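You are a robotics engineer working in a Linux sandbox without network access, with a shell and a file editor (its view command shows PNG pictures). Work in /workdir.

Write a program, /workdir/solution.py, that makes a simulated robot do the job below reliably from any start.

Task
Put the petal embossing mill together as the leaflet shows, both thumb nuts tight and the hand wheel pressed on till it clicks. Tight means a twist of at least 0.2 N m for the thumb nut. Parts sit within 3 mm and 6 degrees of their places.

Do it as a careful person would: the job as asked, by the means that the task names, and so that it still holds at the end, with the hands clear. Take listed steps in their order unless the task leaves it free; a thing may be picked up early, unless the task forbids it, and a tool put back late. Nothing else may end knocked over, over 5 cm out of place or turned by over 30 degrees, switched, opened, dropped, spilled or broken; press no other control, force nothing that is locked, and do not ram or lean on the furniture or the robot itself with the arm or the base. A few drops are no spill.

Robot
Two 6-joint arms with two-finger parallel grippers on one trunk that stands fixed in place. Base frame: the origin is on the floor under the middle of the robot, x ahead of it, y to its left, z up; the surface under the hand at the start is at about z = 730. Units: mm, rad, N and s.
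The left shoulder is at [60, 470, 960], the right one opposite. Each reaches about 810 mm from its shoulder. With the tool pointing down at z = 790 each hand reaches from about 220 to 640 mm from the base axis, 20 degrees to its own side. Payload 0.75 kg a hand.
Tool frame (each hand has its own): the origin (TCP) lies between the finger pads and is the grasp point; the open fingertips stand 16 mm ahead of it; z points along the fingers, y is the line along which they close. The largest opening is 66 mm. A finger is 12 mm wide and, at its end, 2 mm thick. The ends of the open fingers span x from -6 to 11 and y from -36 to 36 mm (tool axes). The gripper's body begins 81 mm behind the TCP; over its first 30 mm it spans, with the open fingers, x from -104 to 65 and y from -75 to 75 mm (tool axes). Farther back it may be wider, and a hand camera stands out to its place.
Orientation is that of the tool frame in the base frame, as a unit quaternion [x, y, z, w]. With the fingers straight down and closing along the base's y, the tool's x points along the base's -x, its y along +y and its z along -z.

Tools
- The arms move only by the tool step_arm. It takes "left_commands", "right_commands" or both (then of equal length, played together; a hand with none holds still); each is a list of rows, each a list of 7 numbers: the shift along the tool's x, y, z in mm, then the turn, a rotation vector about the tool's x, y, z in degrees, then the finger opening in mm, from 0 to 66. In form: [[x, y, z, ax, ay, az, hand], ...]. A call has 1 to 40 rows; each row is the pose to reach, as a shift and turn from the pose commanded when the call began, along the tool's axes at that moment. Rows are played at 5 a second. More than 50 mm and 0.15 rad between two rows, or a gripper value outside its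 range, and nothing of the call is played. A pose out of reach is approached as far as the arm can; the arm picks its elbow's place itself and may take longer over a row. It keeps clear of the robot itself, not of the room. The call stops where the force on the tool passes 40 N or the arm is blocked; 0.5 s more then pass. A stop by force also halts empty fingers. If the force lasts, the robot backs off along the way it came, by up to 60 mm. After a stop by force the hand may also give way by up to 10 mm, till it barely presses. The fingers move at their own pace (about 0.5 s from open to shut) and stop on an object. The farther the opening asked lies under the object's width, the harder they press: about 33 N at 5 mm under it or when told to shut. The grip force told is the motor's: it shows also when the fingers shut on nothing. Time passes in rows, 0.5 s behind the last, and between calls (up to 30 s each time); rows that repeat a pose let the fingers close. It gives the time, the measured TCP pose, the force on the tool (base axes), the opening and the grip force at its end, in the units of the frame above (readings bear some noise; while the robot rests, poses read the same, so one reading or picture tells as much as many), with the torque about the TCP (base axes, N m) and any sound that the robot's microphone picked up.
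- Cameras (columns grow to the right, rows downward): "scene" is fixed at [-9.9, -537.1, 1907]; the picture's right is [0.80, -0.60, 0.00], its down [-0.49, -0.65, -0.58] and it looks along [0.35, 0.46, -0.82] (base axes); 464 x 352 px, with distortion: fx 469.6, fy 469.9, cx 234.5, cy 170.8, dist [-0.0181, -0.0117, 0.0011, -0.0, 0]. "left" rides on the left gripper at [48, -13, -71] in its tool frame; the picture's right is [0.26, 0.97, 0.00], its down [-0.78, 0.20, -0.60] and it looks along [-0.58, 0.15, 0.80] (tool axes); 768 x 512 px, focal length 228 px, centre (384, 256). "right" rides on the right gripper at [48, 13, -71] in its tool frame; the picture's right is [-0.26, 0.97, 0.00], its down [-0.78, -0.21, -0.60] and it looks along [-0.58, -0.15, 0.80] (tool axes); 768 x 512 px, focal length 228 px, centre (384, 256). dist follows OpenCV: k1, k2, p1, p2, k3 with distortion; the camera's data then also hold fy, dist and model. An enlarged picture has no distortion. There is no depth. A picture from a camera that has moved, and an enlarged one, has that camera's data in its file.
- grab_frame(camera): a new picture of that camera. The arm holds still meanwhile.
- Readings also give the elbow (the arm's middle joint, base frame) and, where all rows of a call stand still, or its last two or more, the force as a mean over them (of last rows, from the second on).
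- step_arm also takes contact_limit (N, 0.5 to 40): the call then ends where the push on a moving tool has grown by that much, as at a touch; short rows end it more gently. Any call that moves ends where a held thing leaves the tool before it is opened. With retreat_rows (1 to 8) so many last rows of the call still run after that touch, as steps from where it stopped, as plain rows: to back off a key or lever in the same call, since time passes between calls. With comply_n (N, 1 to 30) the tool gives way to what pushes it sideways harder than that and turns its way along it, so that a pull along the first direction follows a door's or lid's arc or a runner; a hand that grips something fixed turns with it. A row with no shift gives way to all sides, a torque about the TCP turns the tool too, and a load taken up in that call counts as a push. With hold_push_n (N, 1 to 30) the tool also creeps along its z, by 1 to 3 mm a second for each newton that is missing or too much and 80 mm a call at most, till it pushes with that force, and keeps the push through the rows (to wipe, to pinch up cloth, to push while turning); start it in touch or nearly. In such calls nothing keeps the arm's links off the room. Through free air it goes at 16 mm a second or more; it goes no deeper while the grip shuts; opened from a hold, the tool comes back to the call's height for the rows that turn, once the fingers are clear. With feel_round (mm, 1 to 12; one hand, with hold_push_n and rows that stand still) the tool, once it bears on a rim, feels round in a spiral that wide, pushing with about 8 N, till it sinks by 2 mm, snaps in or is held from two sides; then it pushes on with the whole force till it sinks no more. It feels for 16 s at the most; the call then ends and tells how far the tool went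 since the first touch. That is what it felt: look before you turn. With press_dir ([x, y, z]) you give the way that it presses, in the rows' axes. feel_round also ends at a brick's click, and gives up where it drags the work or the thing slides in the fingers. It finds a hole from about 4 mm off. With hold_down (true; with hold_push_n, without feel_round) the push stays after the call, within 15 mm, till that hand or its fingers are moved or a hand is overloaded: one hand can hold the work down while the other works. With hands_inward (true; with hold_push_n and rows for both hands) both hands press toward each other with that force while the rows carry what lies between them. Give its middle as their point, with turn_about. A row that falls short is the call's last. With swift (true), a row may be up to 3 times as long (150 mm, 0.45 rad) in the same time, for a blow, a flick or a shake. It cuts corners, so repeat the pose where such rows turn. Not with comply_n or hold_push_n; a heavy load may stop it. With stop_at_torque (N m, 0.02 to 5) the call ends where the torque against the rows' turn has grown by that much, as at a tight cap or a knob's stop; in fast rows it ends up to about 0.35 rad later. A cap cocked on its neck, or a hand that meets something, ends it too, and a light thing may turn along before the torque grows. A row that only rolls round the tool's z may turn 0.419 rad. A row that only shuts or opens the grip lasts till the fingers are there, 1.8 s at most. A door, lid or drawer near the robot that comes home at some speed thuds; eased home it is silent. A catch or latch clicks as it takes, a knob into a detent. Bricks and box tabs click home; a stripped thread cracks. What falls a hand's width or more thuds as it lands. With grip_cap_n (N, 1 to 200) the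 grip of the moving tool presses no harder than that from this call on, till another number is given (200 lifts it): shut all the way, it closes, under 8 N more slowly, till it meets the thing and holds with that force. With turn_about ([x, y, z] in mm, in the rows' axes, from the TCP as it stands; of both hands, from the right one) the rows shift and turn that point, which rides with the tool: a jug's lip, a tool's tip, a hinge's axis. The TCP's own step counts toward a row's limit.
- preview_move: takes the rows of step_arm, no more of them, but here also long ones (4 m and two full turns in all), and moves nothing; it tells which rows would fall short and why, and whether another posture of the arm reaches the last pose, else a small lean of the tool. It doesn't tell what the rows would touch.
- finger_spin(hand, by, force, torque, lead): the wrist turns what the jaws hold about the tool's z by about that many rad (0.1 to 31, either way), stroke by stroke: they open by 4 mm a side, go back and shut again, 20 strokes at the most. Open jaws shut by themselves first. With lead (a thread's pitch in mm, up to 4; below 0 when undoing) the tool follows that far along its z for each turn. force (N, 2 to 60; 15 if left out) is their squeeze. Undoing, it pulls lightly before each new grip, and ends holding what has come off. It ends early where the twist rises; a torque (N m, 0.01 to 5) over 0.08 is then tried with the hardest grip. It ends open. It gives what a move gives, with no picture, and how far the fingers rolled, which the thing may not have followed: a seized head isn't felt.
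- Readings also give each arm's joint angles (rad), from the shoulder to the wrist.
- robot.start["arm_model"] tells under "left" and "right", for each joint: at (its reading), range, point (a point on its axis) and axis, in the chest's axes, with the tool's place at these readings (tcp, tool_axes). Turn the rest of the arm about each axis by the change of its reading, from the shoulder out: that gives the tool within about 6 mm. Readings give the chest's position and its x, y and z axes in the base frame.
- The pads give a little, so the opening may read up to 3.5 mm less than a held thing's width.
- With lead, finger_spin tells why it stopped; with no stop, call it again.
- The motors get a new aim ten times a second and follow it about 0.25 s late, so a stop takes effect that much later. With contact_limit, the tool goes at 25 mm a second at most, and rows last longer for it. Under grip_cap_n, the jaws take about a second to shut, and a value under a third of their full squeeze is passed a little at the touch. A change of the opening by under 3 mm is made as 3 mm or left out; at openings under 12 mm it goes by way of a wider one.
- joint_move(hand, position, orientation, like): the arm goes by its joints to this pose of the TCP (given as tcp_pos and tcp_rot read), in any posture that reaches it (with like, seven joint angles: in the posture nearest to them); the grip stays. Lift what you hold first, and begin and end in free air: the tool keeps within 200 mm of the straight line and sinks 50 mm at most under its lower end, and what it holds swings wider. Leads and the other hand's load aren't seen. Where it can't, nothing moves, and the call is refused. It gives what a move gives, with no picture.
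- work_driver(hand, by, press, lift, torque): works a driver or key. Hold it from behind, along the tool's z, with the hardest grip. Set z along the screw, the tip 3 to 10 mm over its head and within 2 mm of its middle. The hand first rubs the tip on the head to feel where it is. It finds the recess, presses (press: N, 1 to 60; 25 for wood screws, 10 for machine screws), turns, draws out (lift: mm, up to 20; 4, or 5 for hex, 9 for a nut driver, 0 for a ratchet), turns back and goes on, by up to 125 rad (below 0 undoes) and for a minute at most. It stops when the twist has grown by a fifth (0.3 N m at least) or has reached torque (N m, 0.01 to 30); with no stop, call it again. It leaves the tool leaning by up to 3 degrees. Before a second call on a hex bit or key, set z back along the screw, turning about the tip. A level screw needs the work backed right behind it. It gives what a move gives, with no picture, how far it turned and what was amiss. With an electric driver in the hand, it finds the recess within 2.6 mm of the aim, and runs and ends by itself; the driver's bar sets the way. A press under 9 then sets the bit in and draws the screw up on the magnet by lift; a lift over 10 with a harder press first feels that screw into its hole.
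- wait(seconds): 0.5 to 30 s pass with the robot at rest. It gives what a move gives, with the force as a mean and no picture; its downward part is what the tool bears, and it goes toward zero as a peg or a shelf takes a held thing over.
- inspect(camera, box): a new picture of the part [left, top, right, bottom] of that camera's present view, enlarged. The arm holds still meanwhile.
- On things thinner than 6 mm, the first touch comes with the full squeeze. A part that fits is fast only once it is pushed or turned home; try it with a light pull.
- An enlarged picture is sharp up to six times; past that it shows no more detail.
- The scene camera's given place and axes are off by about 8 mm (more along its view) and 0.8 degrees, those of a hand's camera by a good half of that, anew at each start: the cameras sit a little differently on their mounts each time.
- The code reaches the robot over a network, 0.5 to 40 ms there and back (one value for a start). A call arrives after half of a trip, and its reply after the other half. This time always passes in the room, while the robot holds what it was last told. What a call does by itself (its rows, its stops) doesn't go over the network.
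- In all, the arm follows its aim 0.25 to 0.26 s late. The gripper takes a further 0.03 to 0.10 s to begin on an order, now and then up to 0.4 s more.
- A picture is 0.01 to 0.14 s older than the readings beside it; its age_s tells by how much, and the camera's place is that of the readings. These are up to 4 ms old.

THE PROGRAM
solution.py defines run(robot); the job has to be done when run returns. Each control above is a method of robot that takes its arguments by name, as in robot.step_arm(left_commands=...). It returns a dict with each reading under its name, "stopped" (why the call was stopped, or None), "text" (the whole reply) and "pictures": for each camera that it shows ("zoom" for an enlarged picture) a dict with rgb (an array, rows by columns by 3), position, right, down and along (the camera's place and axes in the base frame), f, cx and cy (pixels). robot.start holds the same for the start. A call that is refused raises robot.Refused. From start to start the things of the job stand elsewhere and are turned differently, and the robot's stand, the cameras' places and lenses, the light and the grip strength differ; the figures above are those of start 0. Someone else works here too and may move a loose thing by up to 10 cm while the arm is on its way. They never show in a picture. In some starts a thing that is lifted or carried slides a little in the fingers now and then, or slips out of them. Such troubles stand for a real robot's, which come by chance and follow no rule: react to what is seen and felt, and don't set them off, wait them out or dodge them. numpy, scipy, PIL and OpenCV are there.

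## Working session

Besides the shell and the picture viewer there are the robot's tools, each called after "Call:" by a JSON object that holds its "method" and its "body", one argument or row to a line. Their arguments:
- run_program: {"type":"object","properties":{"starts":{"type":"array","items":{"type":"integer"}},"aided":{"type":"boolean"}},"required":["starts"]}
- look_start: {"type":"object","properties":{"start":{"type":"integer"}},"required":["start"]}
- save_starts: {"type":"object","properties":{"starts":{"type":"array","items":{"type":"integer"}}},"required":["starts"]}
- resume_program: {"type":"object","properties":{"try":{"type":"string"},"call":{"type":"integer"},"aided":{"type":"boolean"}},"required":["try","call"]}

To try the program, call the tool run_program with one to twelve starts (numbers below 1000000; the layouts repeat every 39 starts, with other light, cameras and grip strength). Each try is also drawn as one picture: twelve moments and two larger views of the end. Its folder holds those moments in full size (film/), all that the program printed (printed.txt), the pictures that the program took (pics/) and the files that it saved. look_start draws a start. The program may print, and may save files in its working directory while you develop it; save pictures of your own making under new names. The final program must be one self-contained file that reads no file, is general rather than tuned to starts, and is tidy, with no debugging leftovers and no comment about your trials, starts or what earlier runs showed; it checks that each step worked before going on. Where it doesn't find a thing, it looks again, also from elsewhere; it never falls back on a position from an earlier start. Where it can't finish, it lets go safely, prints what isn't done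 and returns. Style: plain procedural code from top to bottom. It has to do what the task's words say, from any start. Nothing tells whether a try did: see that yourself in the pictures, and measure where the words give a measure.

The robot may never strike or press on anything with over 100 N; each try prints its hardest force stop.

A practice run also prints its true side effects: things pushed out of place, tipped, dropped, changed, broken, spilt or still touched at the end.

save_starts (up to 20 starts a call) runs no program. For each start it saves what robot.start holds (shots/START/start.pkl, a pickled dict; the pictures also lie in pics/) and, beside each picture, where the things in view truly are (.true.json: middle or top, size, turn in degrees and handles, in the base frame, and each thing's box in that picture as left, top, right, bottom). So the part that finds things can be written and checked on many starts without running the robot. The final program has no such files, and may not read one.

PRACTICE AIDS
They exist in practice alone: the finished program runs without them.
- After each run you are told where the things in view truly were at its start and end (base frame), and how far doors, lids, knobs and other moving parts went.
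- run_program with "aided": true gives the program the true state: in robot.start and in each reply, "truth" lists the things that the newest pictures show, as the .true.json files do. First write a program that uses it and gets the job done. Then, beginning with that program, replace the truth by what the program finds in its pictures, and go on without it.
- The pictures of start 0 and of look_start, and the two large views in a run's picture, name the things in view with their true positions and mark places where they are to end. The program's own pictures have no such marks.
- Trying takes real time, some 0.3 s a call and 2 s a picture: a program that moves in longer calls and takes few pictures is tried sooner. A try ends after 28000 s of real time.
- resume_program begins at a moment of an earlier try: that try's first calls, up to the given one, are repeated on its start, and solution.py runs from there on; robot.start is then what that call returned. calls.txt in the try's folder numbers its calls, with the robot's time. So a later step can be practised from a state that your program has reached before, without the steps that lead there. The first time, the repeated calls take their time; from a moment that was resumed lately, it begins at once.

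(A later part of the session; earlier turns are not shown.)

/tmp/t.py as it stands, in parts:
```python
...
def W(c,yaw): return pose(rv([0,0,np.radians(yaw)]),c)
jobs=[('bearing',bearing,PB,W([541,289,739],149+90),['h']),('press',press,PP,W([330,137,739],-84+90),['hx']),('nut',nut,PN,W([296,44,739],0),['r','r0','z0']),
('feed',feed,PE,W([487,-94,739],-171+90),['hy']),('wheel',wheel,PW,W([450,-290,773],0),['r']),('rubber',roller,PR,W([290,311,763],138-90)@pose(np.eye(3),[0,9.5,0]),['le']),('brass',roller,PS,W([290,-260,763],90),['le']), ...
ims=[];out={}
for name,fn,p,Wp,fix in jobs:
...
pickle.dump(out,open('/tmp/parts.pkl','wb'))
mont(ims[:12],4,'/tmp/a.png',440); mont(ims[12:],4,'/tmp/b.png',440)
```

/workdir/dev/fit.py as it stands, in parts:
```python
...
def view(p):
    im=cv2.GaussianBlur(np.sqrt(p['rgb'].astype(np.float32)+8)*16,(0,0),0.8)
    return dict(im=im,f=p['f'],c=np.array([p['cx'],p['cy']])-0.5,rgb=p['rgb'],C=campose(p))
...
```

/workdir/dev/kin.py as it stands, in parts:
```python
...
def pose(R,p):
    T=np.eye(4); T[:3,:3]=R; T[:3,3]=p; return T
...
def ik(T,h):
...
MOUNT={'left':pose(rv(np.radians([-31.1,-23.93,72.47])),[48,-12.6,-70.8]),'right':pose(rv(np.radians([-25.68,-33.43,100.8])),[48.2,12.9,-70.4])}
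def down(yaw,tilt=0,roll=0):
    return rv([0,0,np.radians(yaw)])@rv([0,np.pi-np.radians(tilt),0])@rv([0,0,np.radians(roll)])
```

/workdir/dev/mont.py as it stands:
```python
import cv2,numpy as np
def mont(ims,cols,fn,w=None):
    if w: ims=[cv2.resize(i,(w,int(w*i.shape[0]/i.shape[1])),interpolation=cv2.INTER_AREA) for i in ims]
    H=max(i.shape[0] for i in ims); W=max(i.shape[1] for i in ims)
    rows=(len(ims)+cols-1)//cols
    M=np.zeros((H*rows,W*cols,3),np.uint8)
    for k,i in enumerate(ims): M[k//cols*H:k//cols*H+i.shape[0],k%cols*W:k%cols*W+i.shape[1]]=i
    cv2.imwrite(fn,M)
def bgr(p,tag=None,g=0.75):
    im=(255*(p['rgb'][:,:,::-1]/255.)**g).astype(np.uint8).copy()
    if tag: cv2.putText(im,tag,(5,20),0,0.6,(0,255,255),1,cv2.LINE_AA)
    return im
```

View /tmp/a.png

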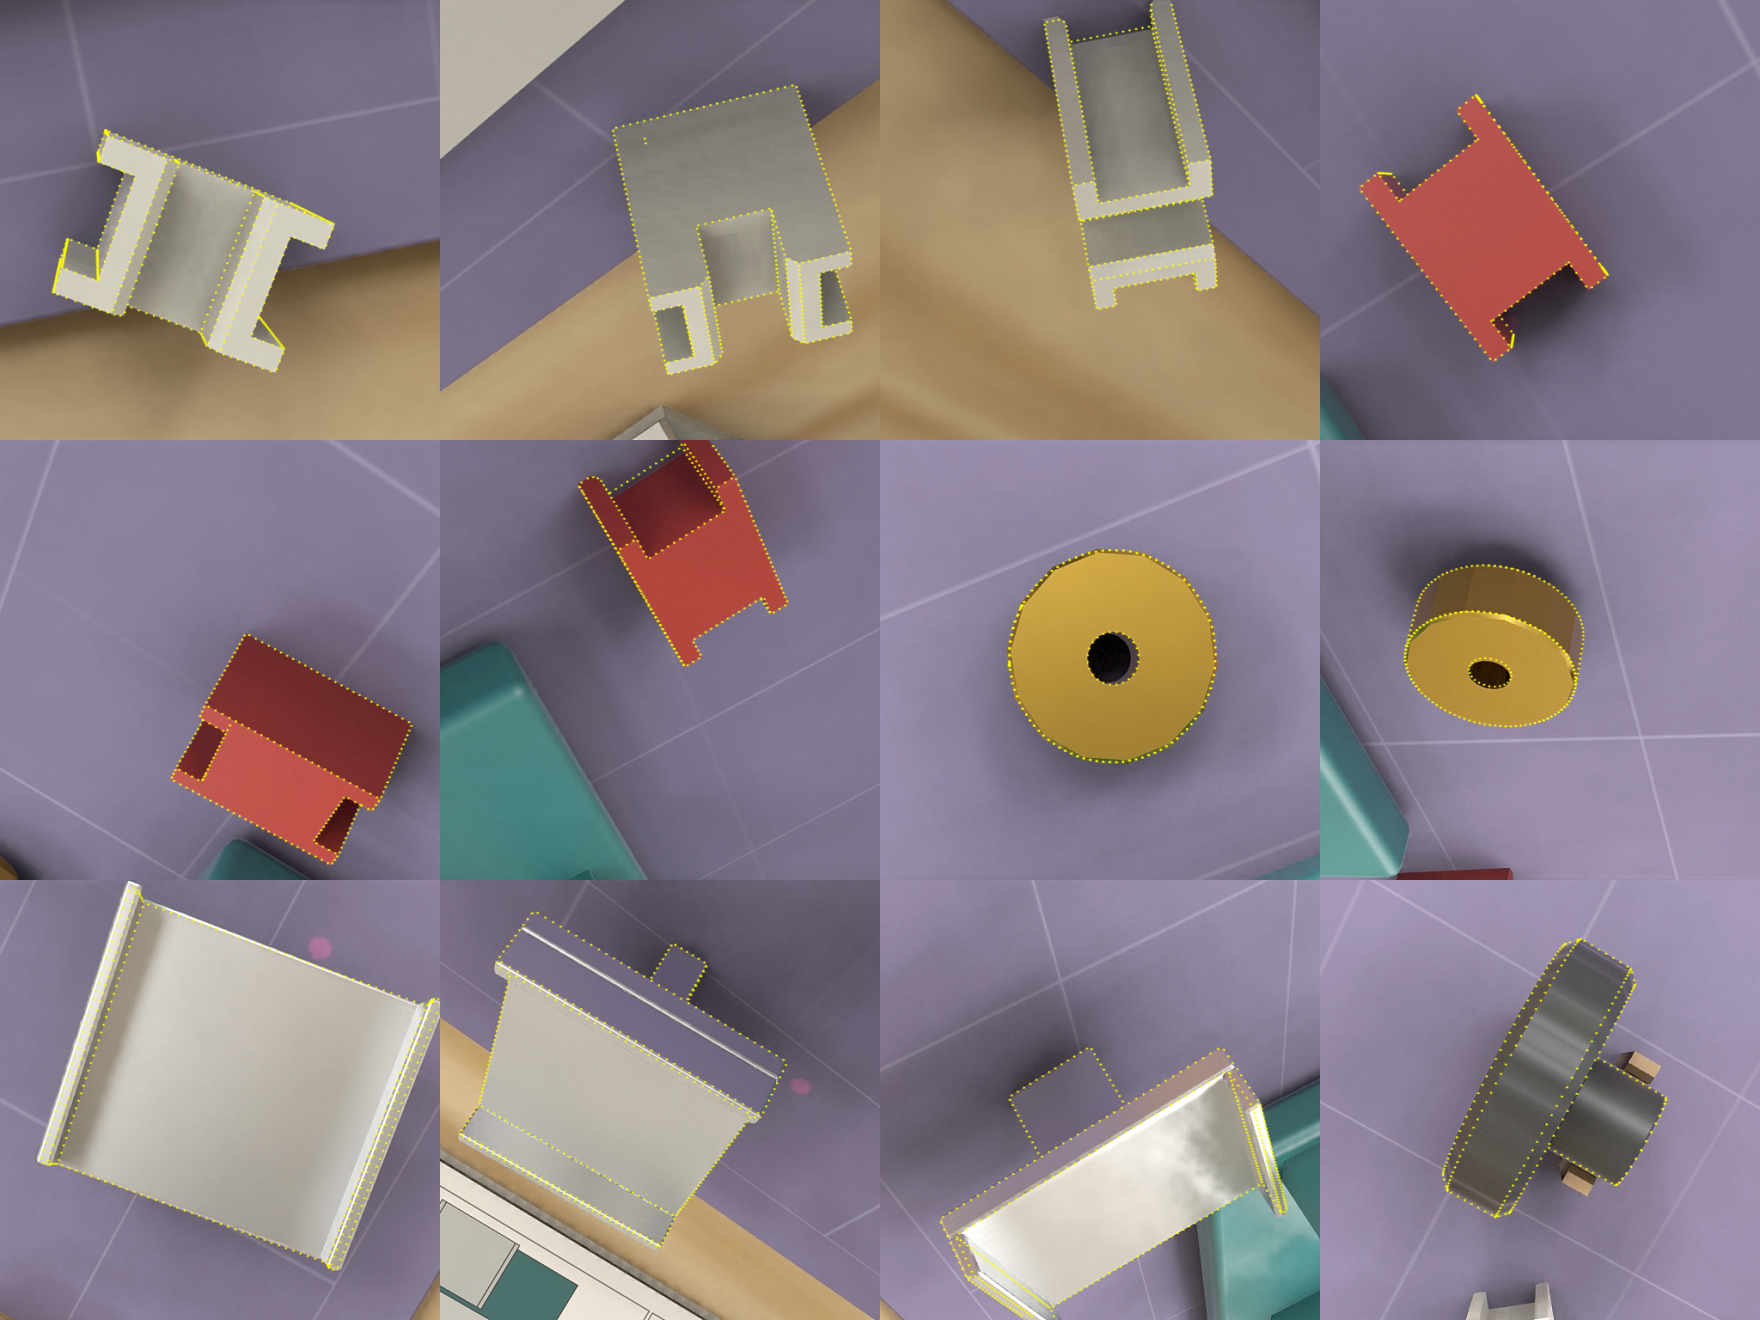

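View /tmp/b.png

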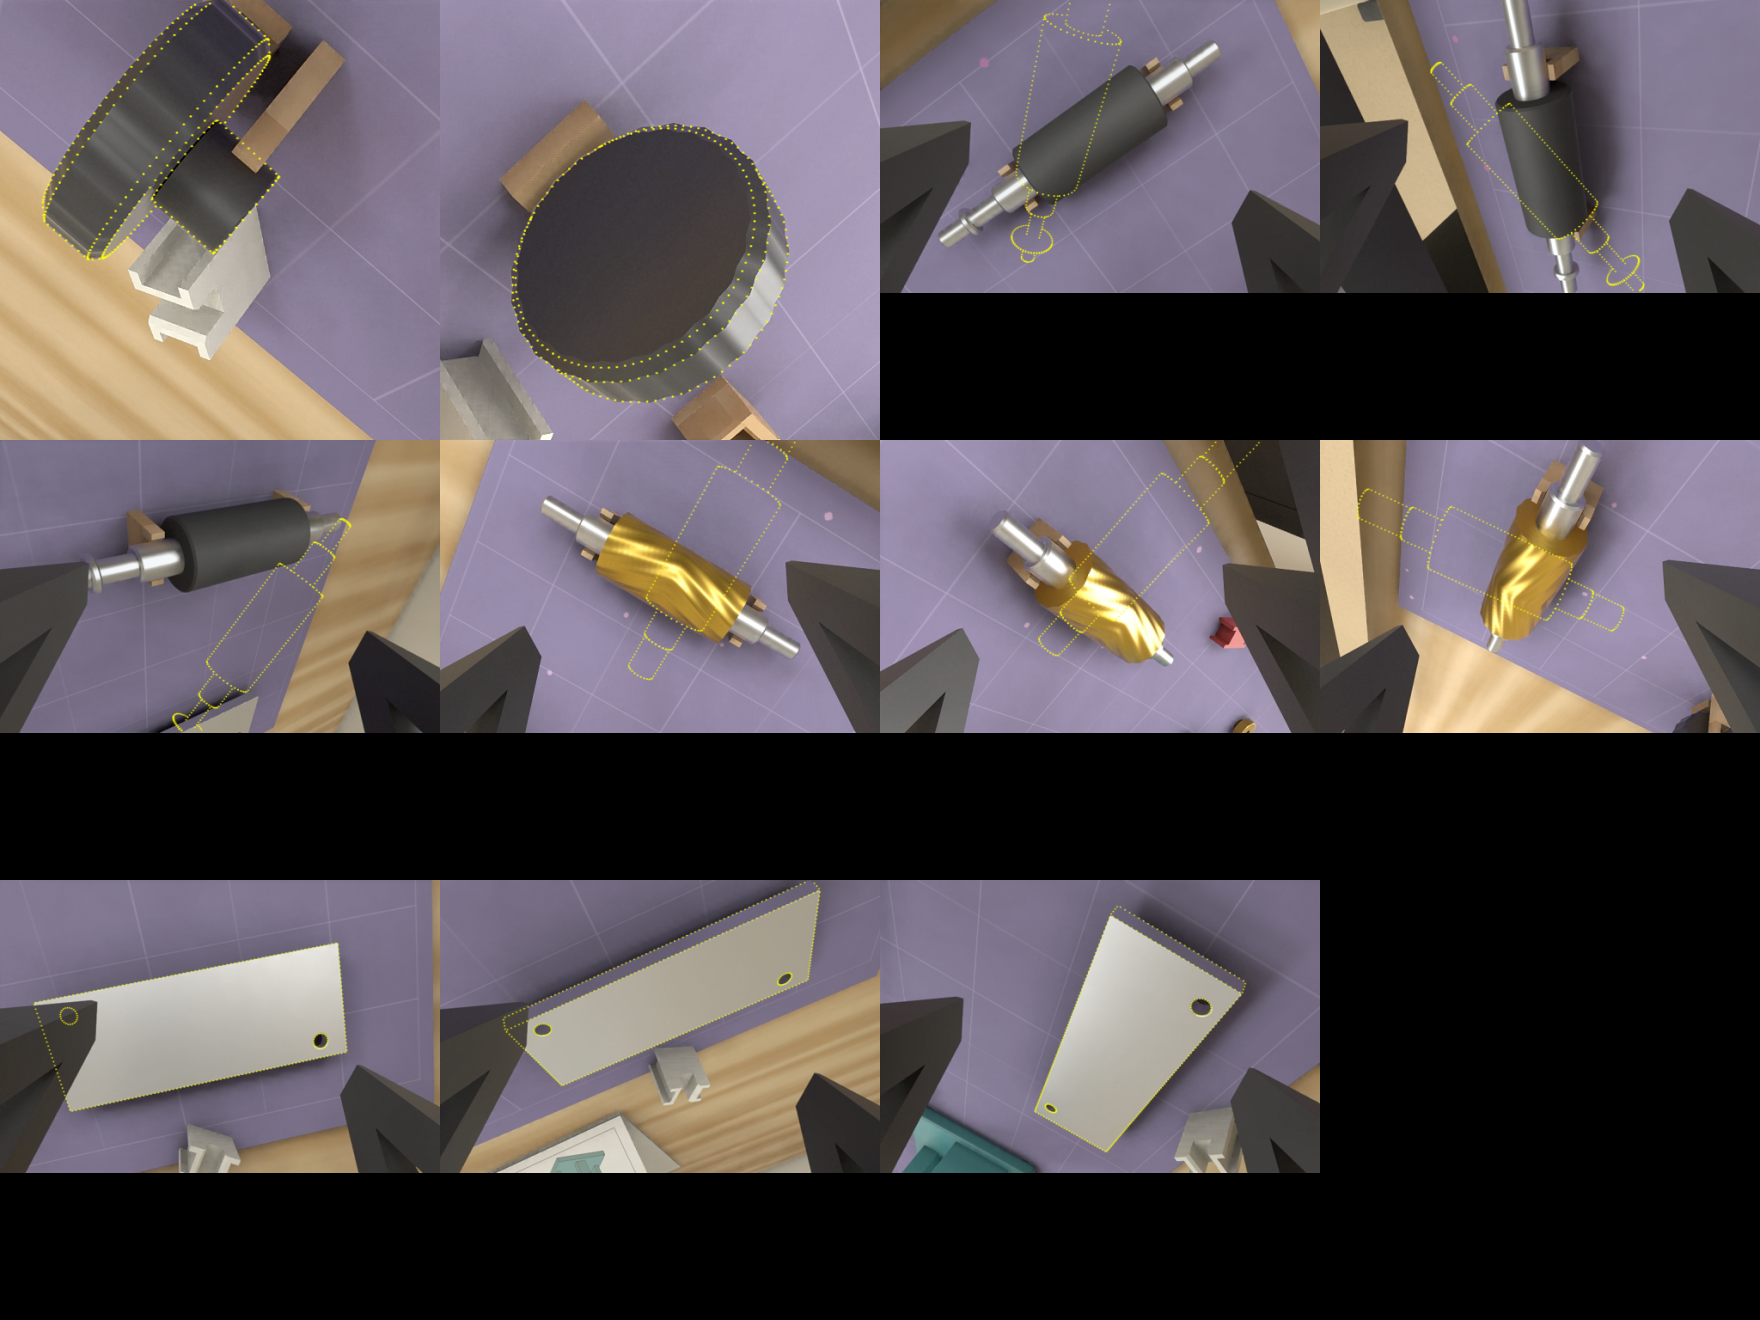

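```bash
cd /workdir; python3 - <<'E'
s=open('/tmp/t.py').read()
s=s.replace("W([290,311,763],138-90)","W([290,311,763],0)").replace("W([290,-260,763],90)","W([290,-260,763],0)")
s=s.replace("ims=[];out={}","ims=[];out={};jobs=[j for j in jobs if j[0] in('rubber','brass','press','bearing')]")
s=s.replace("mont(ims[:12],4,'/tmp/a.png',440); mont(ims[12:],4,'/tmp/b.png',440)","mont([ims[k] for k in (6,7,8,9,10,11)],3,'/tmp/a.png'); p=out['press']; V=view([d for d in A if d['tag'].startswith('press')][2]['zoom']); V2=view([d for d in A if d['tag'].startswith('bearing')][2]['zoom']); mont([cv2.resize(bgr(dict(rgb=V['rgb'][:200,270:530]),g=.5),None,fx=3,fy=3,interpolation=cv2.INTER_CUBIC),cv2.resize(bgr(dict(rgb=V2['rgb'][:200,280:540])),None,fx=3,fy=3,interpolation=cv2.INTER_CUBIC)],2,'/tmp/b.png')")
open('/tmp/t2.py','w').write(s)
E
python3 /tmp/t2.py
```

```text
bearing
hx=14.13(0.06) hy=9.56(0.05) cx=9.71(0.05) gy=6.42(0.04) fz=1.22(0.31) fy=0.48(0.50) nz=22.38(0.07) nx=5.38(0.03) ncz=1.56(0.07) ncx=1.54(0.04) score 0.8
press
hy=9.47(0.04) h=15.86(0.11) cx=9.65(0.05) gy=6.36(0.04) fz=1.51(0.66) fy=0.92(0.51) score 0.91
rubber
r=17.02(0.07) c=0.09(0.08) l=34.64(0.12) rc=8.11(0.06) lc=54.83(0.14) rs=4.97(0.06) le2=91.73(0.43) ce=1.05(0.20) rk=4.79(1.00) k0=74.61(1.00) k1=75.48(1.00) score 0.69
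brass
r=16.74(0.08) c=0.01(0.09) l=35.07(0.12) rc=8.02(0.07) lc=51.70(0.14) rs=4.89(0.06) le2=72.97(0.25) ce=0.95(0.12) score 0.73
```

View /tmp/a.png

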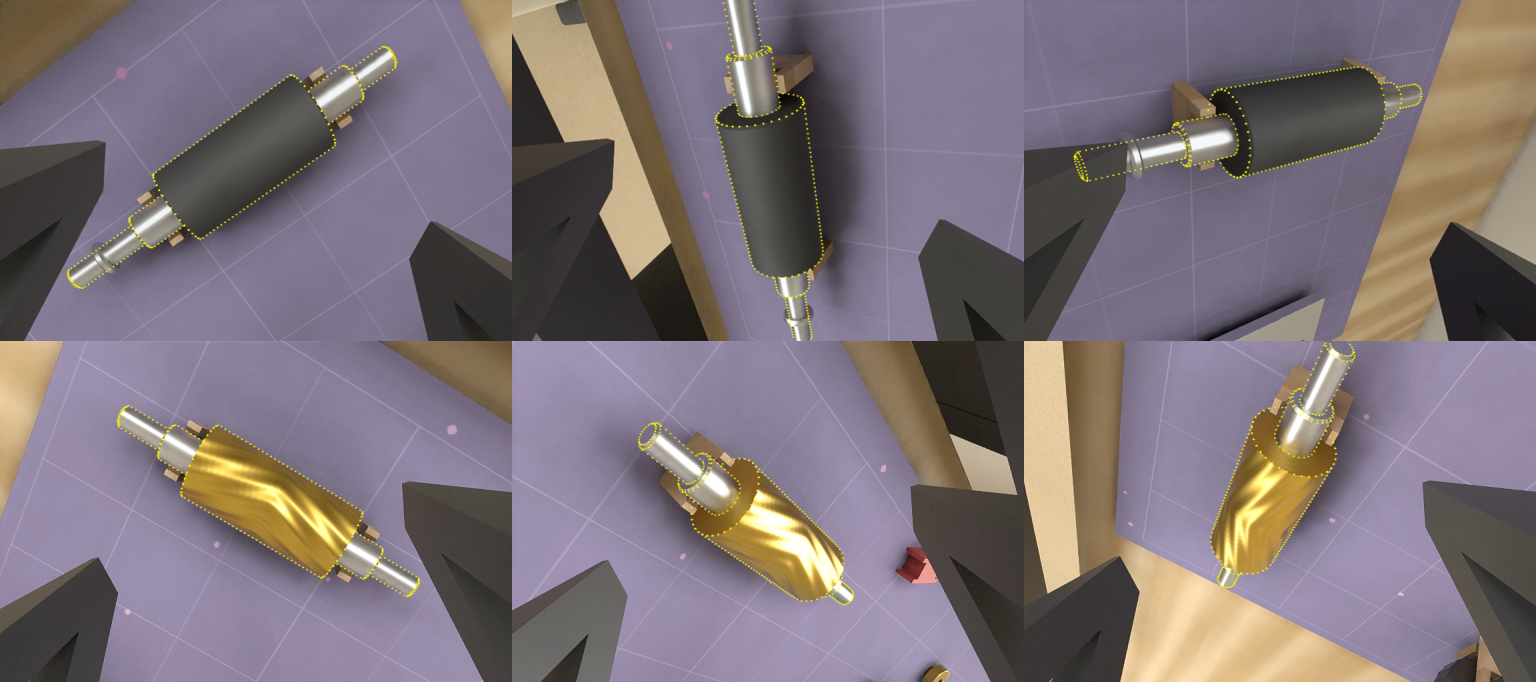

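View /tmp/b.png

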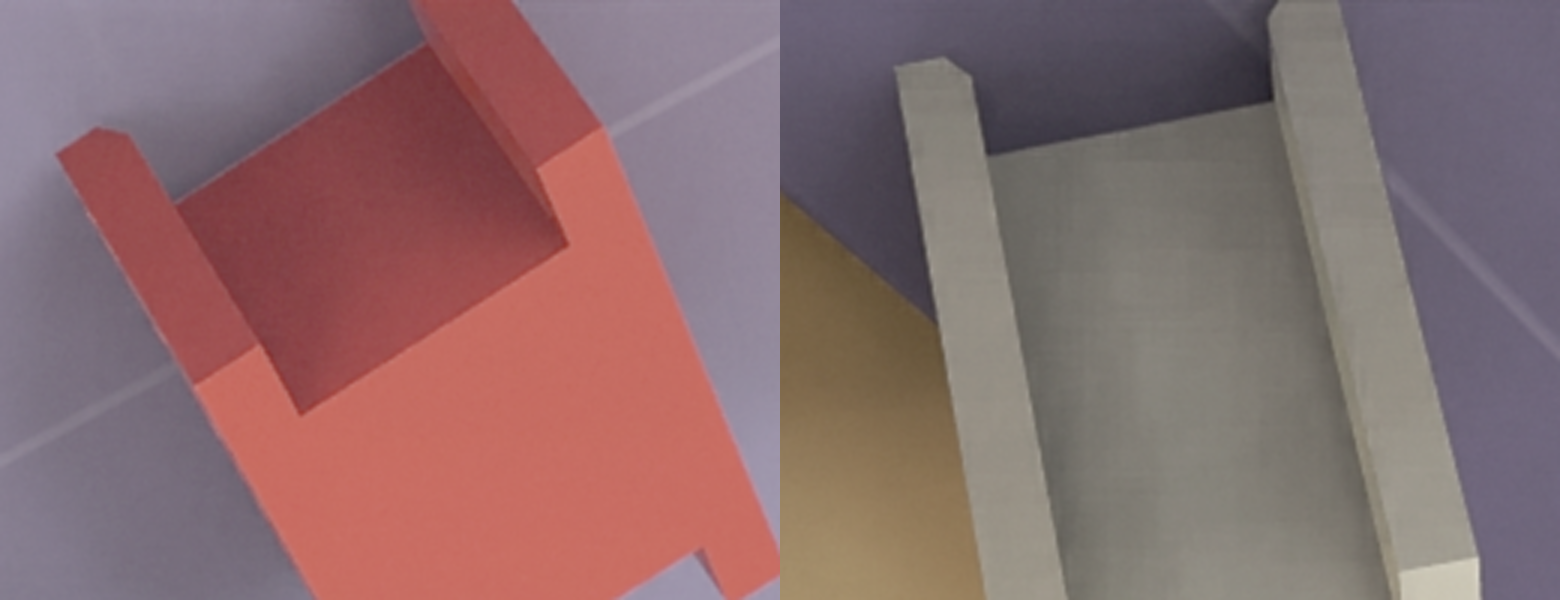

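```bash
cd /workdir
cat > dev/explore2.py <<'E'
import pickle, cv2, time
def seven(q): return [q[0],q[1],0,q[2],q[3],q[4],q[5]]
def go(robot,h,T):
    q=ik(T,h)
    return robot.joint_move(hand=h,position=T[:3,3].tolist(),orientation=Rot.from_matrix(T[:3,:3]).as_quat().tolist(),like=[float(v) for v in seven(q)])
DATA=[]
def run(robot):
    def shot(h,tag,r,box=None):
        t=time.time()
        p=robot.grab_frame(camera=h)['pictures'][h] if box is None else robot.inspect(camera=h,box=box)['pictures']['zoom']
        DATA.append(dict(tag=tag,h=h,zoom=p,r={k:v for k,v in r.items() if k not in('pictures',)}))
        print(tag,r['time_s'],r[h+'_tcp_pos'],r[h+'_opening'],r[h+'_ft_force'],r[h+'_joint angles'],r['stopped'],round(time.time()-t,2))
    def step(h,rows,**k): return robot.step_arm(**{h+'_commands':rows},**k)
    r=go(robot,'right',pose(down(0),[330,-130,900]))
    r=go(robot,'left',pose(down(0),[330,200,900]))
    for h in ('left','right'):
        for o in (66,40,20,0):
            r=step(h,[[0,0,0,0,0,0,o]]*3); shot(h,f'finger_{o}',r)
            if o in(66,20): shot(h,f'fingerz_{o}',r,[234,156,534,356])
        r=step(h,[[0,0,0,0,0,0,50]]*3)
    r=go(robot,'right',pose(down(90,55),[300,-80,950]))
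    for yaw in (0,-50,-90,-135):
        r=go(robot,'left',pose(down(yaw),[300,70,930])); shot('right',f'other_{yaw}',r,[180,100,588,372])
    r=go(robot,'right',pose(down(0),[330,-230,950]))
    r=go(robot,'left',pose(down(0),[390,92,920]))
    B=[230,120,538,325]; shot('left','s0',r,B)
    for ax in (0,1,2):
        for d in (1,1,1,-1,-1,-1,-1):
            row=[0]*6+[50]; row[ax]=d
            r=step('left',[row]); shot('left',f'step_{ax}_{d}',r,B)
    for ax in (0,1):
        rows=[]
        for k in range(6):
            row=[0]*6+[50]; row[ax]=4*(-1)**k*(1-k/5); rows.append(row)
        r=step('left',rows); shot('left',f'dither_{ax}',r,B)
    r=go(robot,'left',pose(down(0),[410,135,900]))
    r=step('left',[[0,0,30,0,0,0,0],[0,0,60,0,0,0,0],[0,0,90,0,0,0,0]]); shot('left','pre',r)
    for k in range(8):
        r=step('left',[[0,-4,0,0,0,0,0],[0,-8,0,0,0,0,0],[0,-8,0,0,0,0,0]]); print(r['text'].replace('\n',' | ')[:300])
        if abs(r['left_ft_force'][1])>25: break
    shot('left','post',r)
    pickle.dump(DATA,open('data.pkl','wb'))
E
cat dev/kin.py dev/explore2.py > solution.py
```

```text
(no output)
```

Call:
{"method": "run_program", "body": {
  "starts": [8]
}}

```text
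start 8: the program ran to its end; ended at 53 s after 89 calls; force stops 0; side effects: mill frame is still touched; picture: runs/004_start8/film.png
truly, at the start (base frame, mm): rubber roller middle [290.0, 311.0, 763.0], turned 138.0 degrees; brass vein roller middle [290.0, -260.0, 763.0], turned -180.0 degrees; bearing block middle [541.0, 289.0, 755.0], turned 149.0 degrees; pressure block middle [330.0, 137.0, 747.0], turned -84.0 degrees; bearing block middle [509.0, -287.0, 755.0], turned -52.0 degrees; pressure block middle [241.0, -120.0, 747.0], turned 28.0 degrees; bridge plate middle [470.0, 300.0, 753.0], turned -90.0 degrees; feed table middle [487.0, -94.0, 761.0], turned -171.0 degrees; thumb nut middle [296.0, 44.0, 746.0], turned 155.0 degrees; thumb nut middle [513.0, 81.0, 746.0], turned 58.0 degrees; hand wheel middle [450.0, -306.0, 773.0], turned 90.0 degrees; mill frame middle [396.0, 30.0, 806.0], turned -90.0 degrees; purple craft board middle [380.0, 30.0, 751.0], turned -90.0 degrees; embossing mill leaflet middle [711.0, 29.0, 863.0], turned -85.0 degrees
truly, at the end (base frame, mm): rubber roller middle [290.0, 311.0, 763.0], turned 160.0 degrees; brass vein roller middle [290.0, -260.0, 763.0], turned 169.0 degrees; pressure block middle [330.0, 137.0, 747.0], turned -84.0 degrees; bearing block middle [509.0, -287.0, 755.0], turned -52.0 degrees; pressure block middle [241.0, -120.0, 747.0], turned 28.0 degrees; bridge plate middle [470.0, 300.0, 753.0], turned -90.0 degrees; thumb nut middle [296.0, 44.0, 746.0], turned 155.0 degrees; thumb nut middle [513.0, 81.0, 746.0], turned 58.0 degrees; hand wheel middle [450.0, -306.0, 773.0], turned 90.0 degrees; mill frame middle [397.0, 29.0, 806.0], turned -91.0 degrees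; purple craft board middle [380.0, 30.0, 751.0], turned -90.0 degrees; embossing mill leaflet middle [711.0, 29.0, 863.0], turned -85.0 degrees
 None 0.9
step_1_-1 37.5 [389.5, 94.0, 912.9] 49.6 [-9.3, 8.8, -1.3] [0.852, 0.565, 0.0, 1.237, 0.0, 1.354, 0.852] None 0.89
step_1_-1 38.2 [389.6, 93.9, 913.0] 49.6 [-9.5, 9.8, -1.4] [0.852, 0.565, 0.0, 1.236, 0.0, 1.354, 0.852] None 0.92
step_1_-1 38.9 [390.1, 93.5, 913.3] 49.6 [-13.5, 14.9, -3.0] [0.852, 0.567, 0.0, 1.232, 0.0, 1.358, 0.852] None 0.92
step_2_1 39.6 [390.2, 93.4, 913.4] 49.6 [-9.3, 10.0, -1.6] [0.852, 0.567, 0.0, 1.23, 0.0, 1.358, 0.852] None 1.16
step_2_1 40.4 [390.2, 93.4, 912.9] 49.6 [-6.0, 6.2, 1.4] [0.852, 0.569, 0.0, 1.23, 0.0, 1.358, 0.852] None 0.78
step_2_1 41.1 [390.6, 92.8, 912.7] 49.6 [1.8, -1.2, 4.5] [0.852, 0.569, 0.0, 1.23, 0.0, 1.354, 0.852] None 0.85
step_2_-1 41.8 [390.6, 92.8, 912.6] 49.6 [-6.9, 7.1, 1.5] [0.852, 0.569, 0.0, 1.23, 0.0, 1.353, 0.852] None 0.92
step_2_-1 42.5 [390.6, 92.7, 912.5] 49.6 [-7.1, 8.2, -0.6] [0.852, 0.569, 0.0, 1.23, 0.0, 1.353, 0.852] None 0.94
step_2_-1 43.3 [390.5, 92.7, 912.5] 49.6 [-2.2, 3.2, 0.1] [0.852, 0.569, 0.0, 1.23, 0.0, 1.354, 0.852] None 0.91
step_2_-1 44.0 [390.2, 92.9, 912.5] 49.6 [-4.2, 4.3, -1.1] [0.852, 0.571, 0.0, 1.23, 0.0, 1.356, 0.852] None 0.84
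dither_0 45.7 [389.1, 92.3, 913.6] 49.6 [-8.2, 9.0, -0.7] [0.855, 0.571, 0.0, 1.227, 0.0, 1.361, 0.855] None 1.28
dither_1 47.5 [389.1, 92.4, 913.2] 49.6 [0.6, 0.8, 2.4] [0.855, 0.571, 0.0, 1.227, 0.0, 1.361, 0.855] None 0.97
pre 49.5 [410.0, 134.4, 809.9] 0.0 [2.2, -3.4, 5.7] [0.764, 0.649, 0.0, 1.456, 0.0, 1.045, 0.764] None 0.98
time_s: 50.6 | left_tcp_pos: [408.5, 131.1, 805.0] | left_tcp_rot: [0.001, 1.0, 0.006, -0.006] | left_ft_force: [-12.9, 12.4, 1.3] | left_wrist_torque: [-0.19, -0.31, -0.11] | left_opening: 0.0 | left_finger_force: 19.8 | left_joint angles: [0.771, 0.667, 0.0, 1.445, 0.0, 1.049, 0.77] | left_elbow: 
time_s: 51.7 | left_tcp_pos: [408.7, 129.1, 804.7] | left_tcp_rot: [-0.005, 1.0, 0.011, -0.011] | left_ft_force: [-19.0, 24.3, 6.8] | left_wrist_torque: [-1.04, -0.57, 0.05] | left_opening: 0.0 | left_finger_force: 19.3 | left_joint angles: [0.775, 0.681, 0.0, 1.419, -0.002, 1.073, 0.785] | left_elb
time_s: 52.8 | left_tcp_pos: [411.7, 128.5, 804.8] | left_tcp_rot: [0.002, 1.0, 0.018, -0.01] | left_ft_force: [-21.2, 32.0, 7.9] | left_wrist_torque: [-1.5, -0.69, -0.24] | left_opening: 0.0 | left_finger_force: 19.5 | left_joint angles: [0.775, 0.693, 0.0, 1.395, -0.012, 1.096, 0.777] | left_elbow
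post 52.8 [411.7, 128.5, 804.8] 0.0 [-21.2, 32.0, 7.9] [0.775, 0.693, 0.0, 1.395, -0.012, 1.096, 0.777] None 0.97
```

```bash
cd /workdir; ls runs; head -48 runs/004_start8/printed.txt; python3 - <<'E'
import sys; sys.path.insert(0,'dev')
from mont import *
import pickle
D=pickle.load(open('runs/004_start8/data.pkl','rb'))
mont([bgr(d['zoom'],d['tag'],.5) for d in [D[k] for k in (0,1,3,4,12,13,14,15)]],2,'/tmp/a.png')
E
```

```text
002_start0
003_start8
004_start8
finger_66 3.5 [329.2, 202.5, 886.5] 66.0 [11.2, -9.5, -1.4] [0.782, 0.239, 0.0, 1.861, 0.002, 1.082, 0.78] None 1.08
fingerz_66 3.5 [329.2, 202.5, 886.5] 66.0 [11.2, -9.5, -1.4] [0.782, 0.239, 0.0, 1.861, 0.002, 1.082, 0.78] None 1.09
finger_40 4.9 [329.2, 202.3, 886.7] 40.1 [10.9, -9.3, -2.2] [0.782, 0.236, 0.0, 1.866, 0.002, 1.077, 0.78] None 1.02
finger_20 6.2 [328.8, 202.2, 886.6] 20.1 [7.8, -8.4, -2.5] [0.782, 0.234, 0.0, 1.866, 0.003, 1.077, 0.78] None 1.36
fingerz_20 6.2 [328.8, 202.2, 886.6] 20.1 [7.8, -8.4, -2.5] [0.782, 0.234, 0.0, 1.866, 0.003, 1.077, 0.78] None 0.71
finger_0 7.9 [328.9, 202.5, 886.7] 0.0 [7.0, -5.1, -2.5] [0.784, 0.234, 0.0, 1.868, 0.0, 1.077, 0.785] None 0.93
finger_66 10.4 [328.6, -131.0, 897.6] 66.0 [-1.1, -0.7, 3.4] [0.901, 0.358, 0.0, 1.635, 0.002, 1.157, 0.895] None 1.02
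fingerz_66 10.4 [328.6, -131.0, 897.6] 66.0 [-1.1, -0.7, 3.4] [0.901, 0.358, 0.0, 1.635, 0.002, 1.157, 0.895] None 0.72
finger_40 11.7 [328.5, -131.1, 897.2] 40.1 [-3.9, -3.8, 1.8] [0.901, 0.358, 0.0, 1.635, 0.002, 1.157, 0.895] None 1.09
finger_20 13.0 [328.6, -131.2, 897.1] 20.1 [-3.8, -3.7, 1.3] [0.899, 0.358, 0.0, 1.635, 0.002, 1.159, 0.895] None 1.0
fingerz_20 13.0 [328.6, -131.2, 897.1] 20.1 [-3.8, -3.7, 1.3] [0.899, 0.358, 0.0, 1.635, 0.002, 1.159, 0.895] None 0.7
finger_0 14.4 [328.6, -131.2, 896.9] 0.0 [-3.9, -4.5, 2.7] [0.899, 0.36, 0.0, 1.635, 0.002, 1.159, 0.895] None 1.05
other_0 19.9 [298.1, -80.0, 934.0] 49.6 [9.9, 8.6, -3.9] [0.757, 0.155, 0.0, 2.117, 1.389, 0.654, -1.899] None 1.21
other_-50 21.2 [298.4, -80.0, 933.9] 49.6 [9.0, 8.5, -4.6] [0.757, 0.155, 0.0, 2.119, 1.389, 0.653, -1.899] None 0.98
other_-90 22.5 [298.3, -80.2, 934.0] 49.6 [8.5, 7.0, -3.3] [0.757, 0.154, 0.0, 2.119, 1.389, 0.653, -1.899] None 1.0
other_-135 23.8 [298.3, -80.4, 934.0] 49.6 [7.3, 7.5, -4.7] [0.757, 0.154, 0.0, 2.121, 1.389, 0.653, -1.899] None 1.26
s0 28.7 [386.5, 93.1, 913.2] 49.6 [-13.8, 14.2, -2.8] [0.857, 0.56, 0.0, 1.244, 0.0, 1.353, 0.85] None 0.95
step_0_1 29.4 [386.6, 93.0, 913.3] 49.6 [-7.5, 6.6, -0.5] [0.857, 0.56, 0.0, 1.243, 0.0, 1.353, 0.852] None 1.21
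step_0_1 30.2 [386.6, 93.0, 913.2] 49.6 [0.3, 0.3, 2.7] [0.857, 0.56, 0.0, 1.243, 0.0, 1.353, 0.853] None 0.87
step_0_1 30.9 [386.7, 92.9, 913.0] 49.6 [4.5, -5.7, 3.4] [0.857, 0.56, 0.0, 1.244, 0.0, 1.353, 0.855] None 0.87
step_0_-1 31.6 [386.6, 93.0, 912.8] 49.6 [0.0, 1.1, 3.0] [0.857, 0.562, 0.0, 1.244, 0.0, 1.351, 0.855] None 0.84
step_0_-1 32.4 [386.6, 93.0, 912.7] 49.6 [-2.6, 1.7, 1.5] [0.857, 0.562, 0.0, 1.244, 0.0, 1.351, 0.855] None 0.9
step_0_-1 33.1 [386.6, 93.0, 912.7] 49.6 [-7.7, 7.4, -0.3] [0.857, 0.562, 0.0, 1.244, 0.0, 1.351, 0.855] None 0.91
step_0_-1 33.8 [387.3, 92.2, 913.3] 49.6 [-12.8, 14.5, -2.7] [0.857, 0.564, 0.0, 1.237, 0.0, 1.354, 0.855] None 0.85
step_1_1 34.6 [387.9, 92.5, 913.2] 49.6 [-4.4, 4.6, 1.2] [0.855, 0.565, 0.0, 1.237, 0.0, 1.354, 0.855] None 1.08
step_1_1 35.3 [389.1, 93.5, 913.2] 49.6 [-4.5, 5.0, -0.3] [0.852, 0.565, 0.0, 1.236, 0.0, 1.354, 0.853] None 0.87
step_1_1 36.0 [389.5, 93.8, 913.1] 49.6 [-0.5, -0.9, 2.0] [0.852, 0.565, 0.0, 1.236, 0.0, 1.354, 0.852] None 0.91
step_1_-1 36.7 [389.5, 93.9, 913.0] 49.6 [-0.7, 0.1, 2.0] [0.852, 0.565, 0.0, 1.237, 0.0, 1.354, 0.852] None 0.9
step_1_-1 37.5 [389.5, 94.0, 912.9] 49.6 [-9.3, 8.8, -1.3] [0.852, 0.565, 0.0, 1.237, 0.0, 1.354, 0.852] None 0.89
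step_1_-1 38.2 [389.6, 93.9, 913.0] 49.6 [-9.5, 9.8, -1.4] [0.852, 0.565, 0.0, 1.236, 0.0, 1.354, 0.852] None 0.92
step_1_-1 38.9 [390.1, 93.5, 913.3] 49.6 [-13.5, 14.9, -3.0] [0.852, 0.567, 0.0, 1.232, 0.0, 1.358, 0.852] None 0.92
step_2_1 39.6 [390.2, 93.4, 913.4] 49.6 [-9.3, 10.0, -1.6] [0.852, 0.567, 0.0, 1.23, 0.0, 1.358, 0.852] None 1.16
step_2_1 40.4 [390.2, 93.4, 912.9] 49.6 [-6.0, 6.2, 1.4] [0.852, 0.569, 0.0, 1.23, 0.0, 1.358, 0.852] None 0.78
step_2_1 41.1 [390.6, 92.8, 912.7] 49.6 [1.8, -1.2, 4.5] [0.852, 0.569, 0.0, 1.23, 0.0, 1.354, 0.852] None 0.85
step_2_-1 41.8 [390.6, 92.8, 912.6] 49.6 [-6.9, 7.1, 1.5] [0.852, 0.569, 0.0, 1.23, 0.0, 1.353, 0.852] None 0.92
step_2_-1 42.5 [390.6, 92.7, 912.5] 49.6 [-7.1, 8.2, -0.6] [0.852, 0.569, 0.0, 1.23, 0.0, 1.353, 0.852] None 0.94
step_2_-1 43.3 [390.5, 92.7, 912.5] 49.6 [-2.2, 3.2, 0.1] [0.852, 0.569, 0.0, 1.23, 0.0, 1.354, 0.852] None 0.91
step_2_-1 44.0 [390.2, 92.9, 912.5] 49.6 [-4.2, 4.3, -1.1] [0.852, 0.571, 0.0, 1.23, 0.0, 1.356, 0.852] None 0.84
dither_0 45.7 [389.1, 92.3, 913.6] 49.6 [-8.2, 9.0, -0.7] [0.855, 0.571, 0.0, 1.227, 0.0, 1.361, 0.855] None 1.28
dither_1 47.5 [389.1, 92.4, 913.2] 49.6 [0.6, 0.8, 2.4] [0.855, 0.571, 0.0, 1.227, 0.0, 1.361, 0.855] None 0.97
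pre 49.5 [410.0, 134.4, 809.9] 0.0 [2.2, -3.4, 5.7] [0.764, 0.649, 0.0, 1.456, 0.0, 1.045, 0.764] None 0.98
time_s: 50.6 | left_tcp_pos: [408.5, 131.1, 805.0] | left_tcp_rot: [0.001, 1.0, 0.006, -0.006] | left_ft_force: [-12.9, 12.4, 1.3] | left_wrist_torque: [-0.19, -0.31, -0.11] | left_opening: 0.0 | left_finger_force: 19.8 | left_joint angles: [0.771, 0.667, 0.0, 1.445, 0.0, 1.049, 0.77] | left_elbow: 
time_s: 51.7 | left_tcp_pos: [408.7, 129.1, 804.7] | left_tcp_rot: [-0.005, 1.0, 0.011, -0.011] | left_ft_force: [-19.0, 24.3, 6.8] | left_wrist_torque: [-1.04, -0.57, 0.05] | left_opening: 0.0 | left_finger_force: 19.3 | left_joint angles: [0.775, 0.681, 0.0, 1.419, -0.002, 1.073, 0.785] | left_elb
time_s: 52.8 | left_tcp_pos: [411.7, 128.5, 804.8] | left_tcp_rot: [0.002, 1.0, 0.018, -0.01] | left_ft_force: [-21.2, 32.0, 7.9] | left_wrist_torque: [-1.5, -0.69, -0.24] | left_opening: 0.0 | left_finger_force: 19.5 | left_joint angles: [0.775, 0.693, 0.0, 1.395, -0.012, 1.096, 0.777] | left_elbow
post 52.8 [411.7, 128.5, 804.8] 0.0 [-21.2, 32.0, 7.9] [0.775, 0.693, 0.0, 1.395, -0.012, 1.096, 0.777] None 0.97
```

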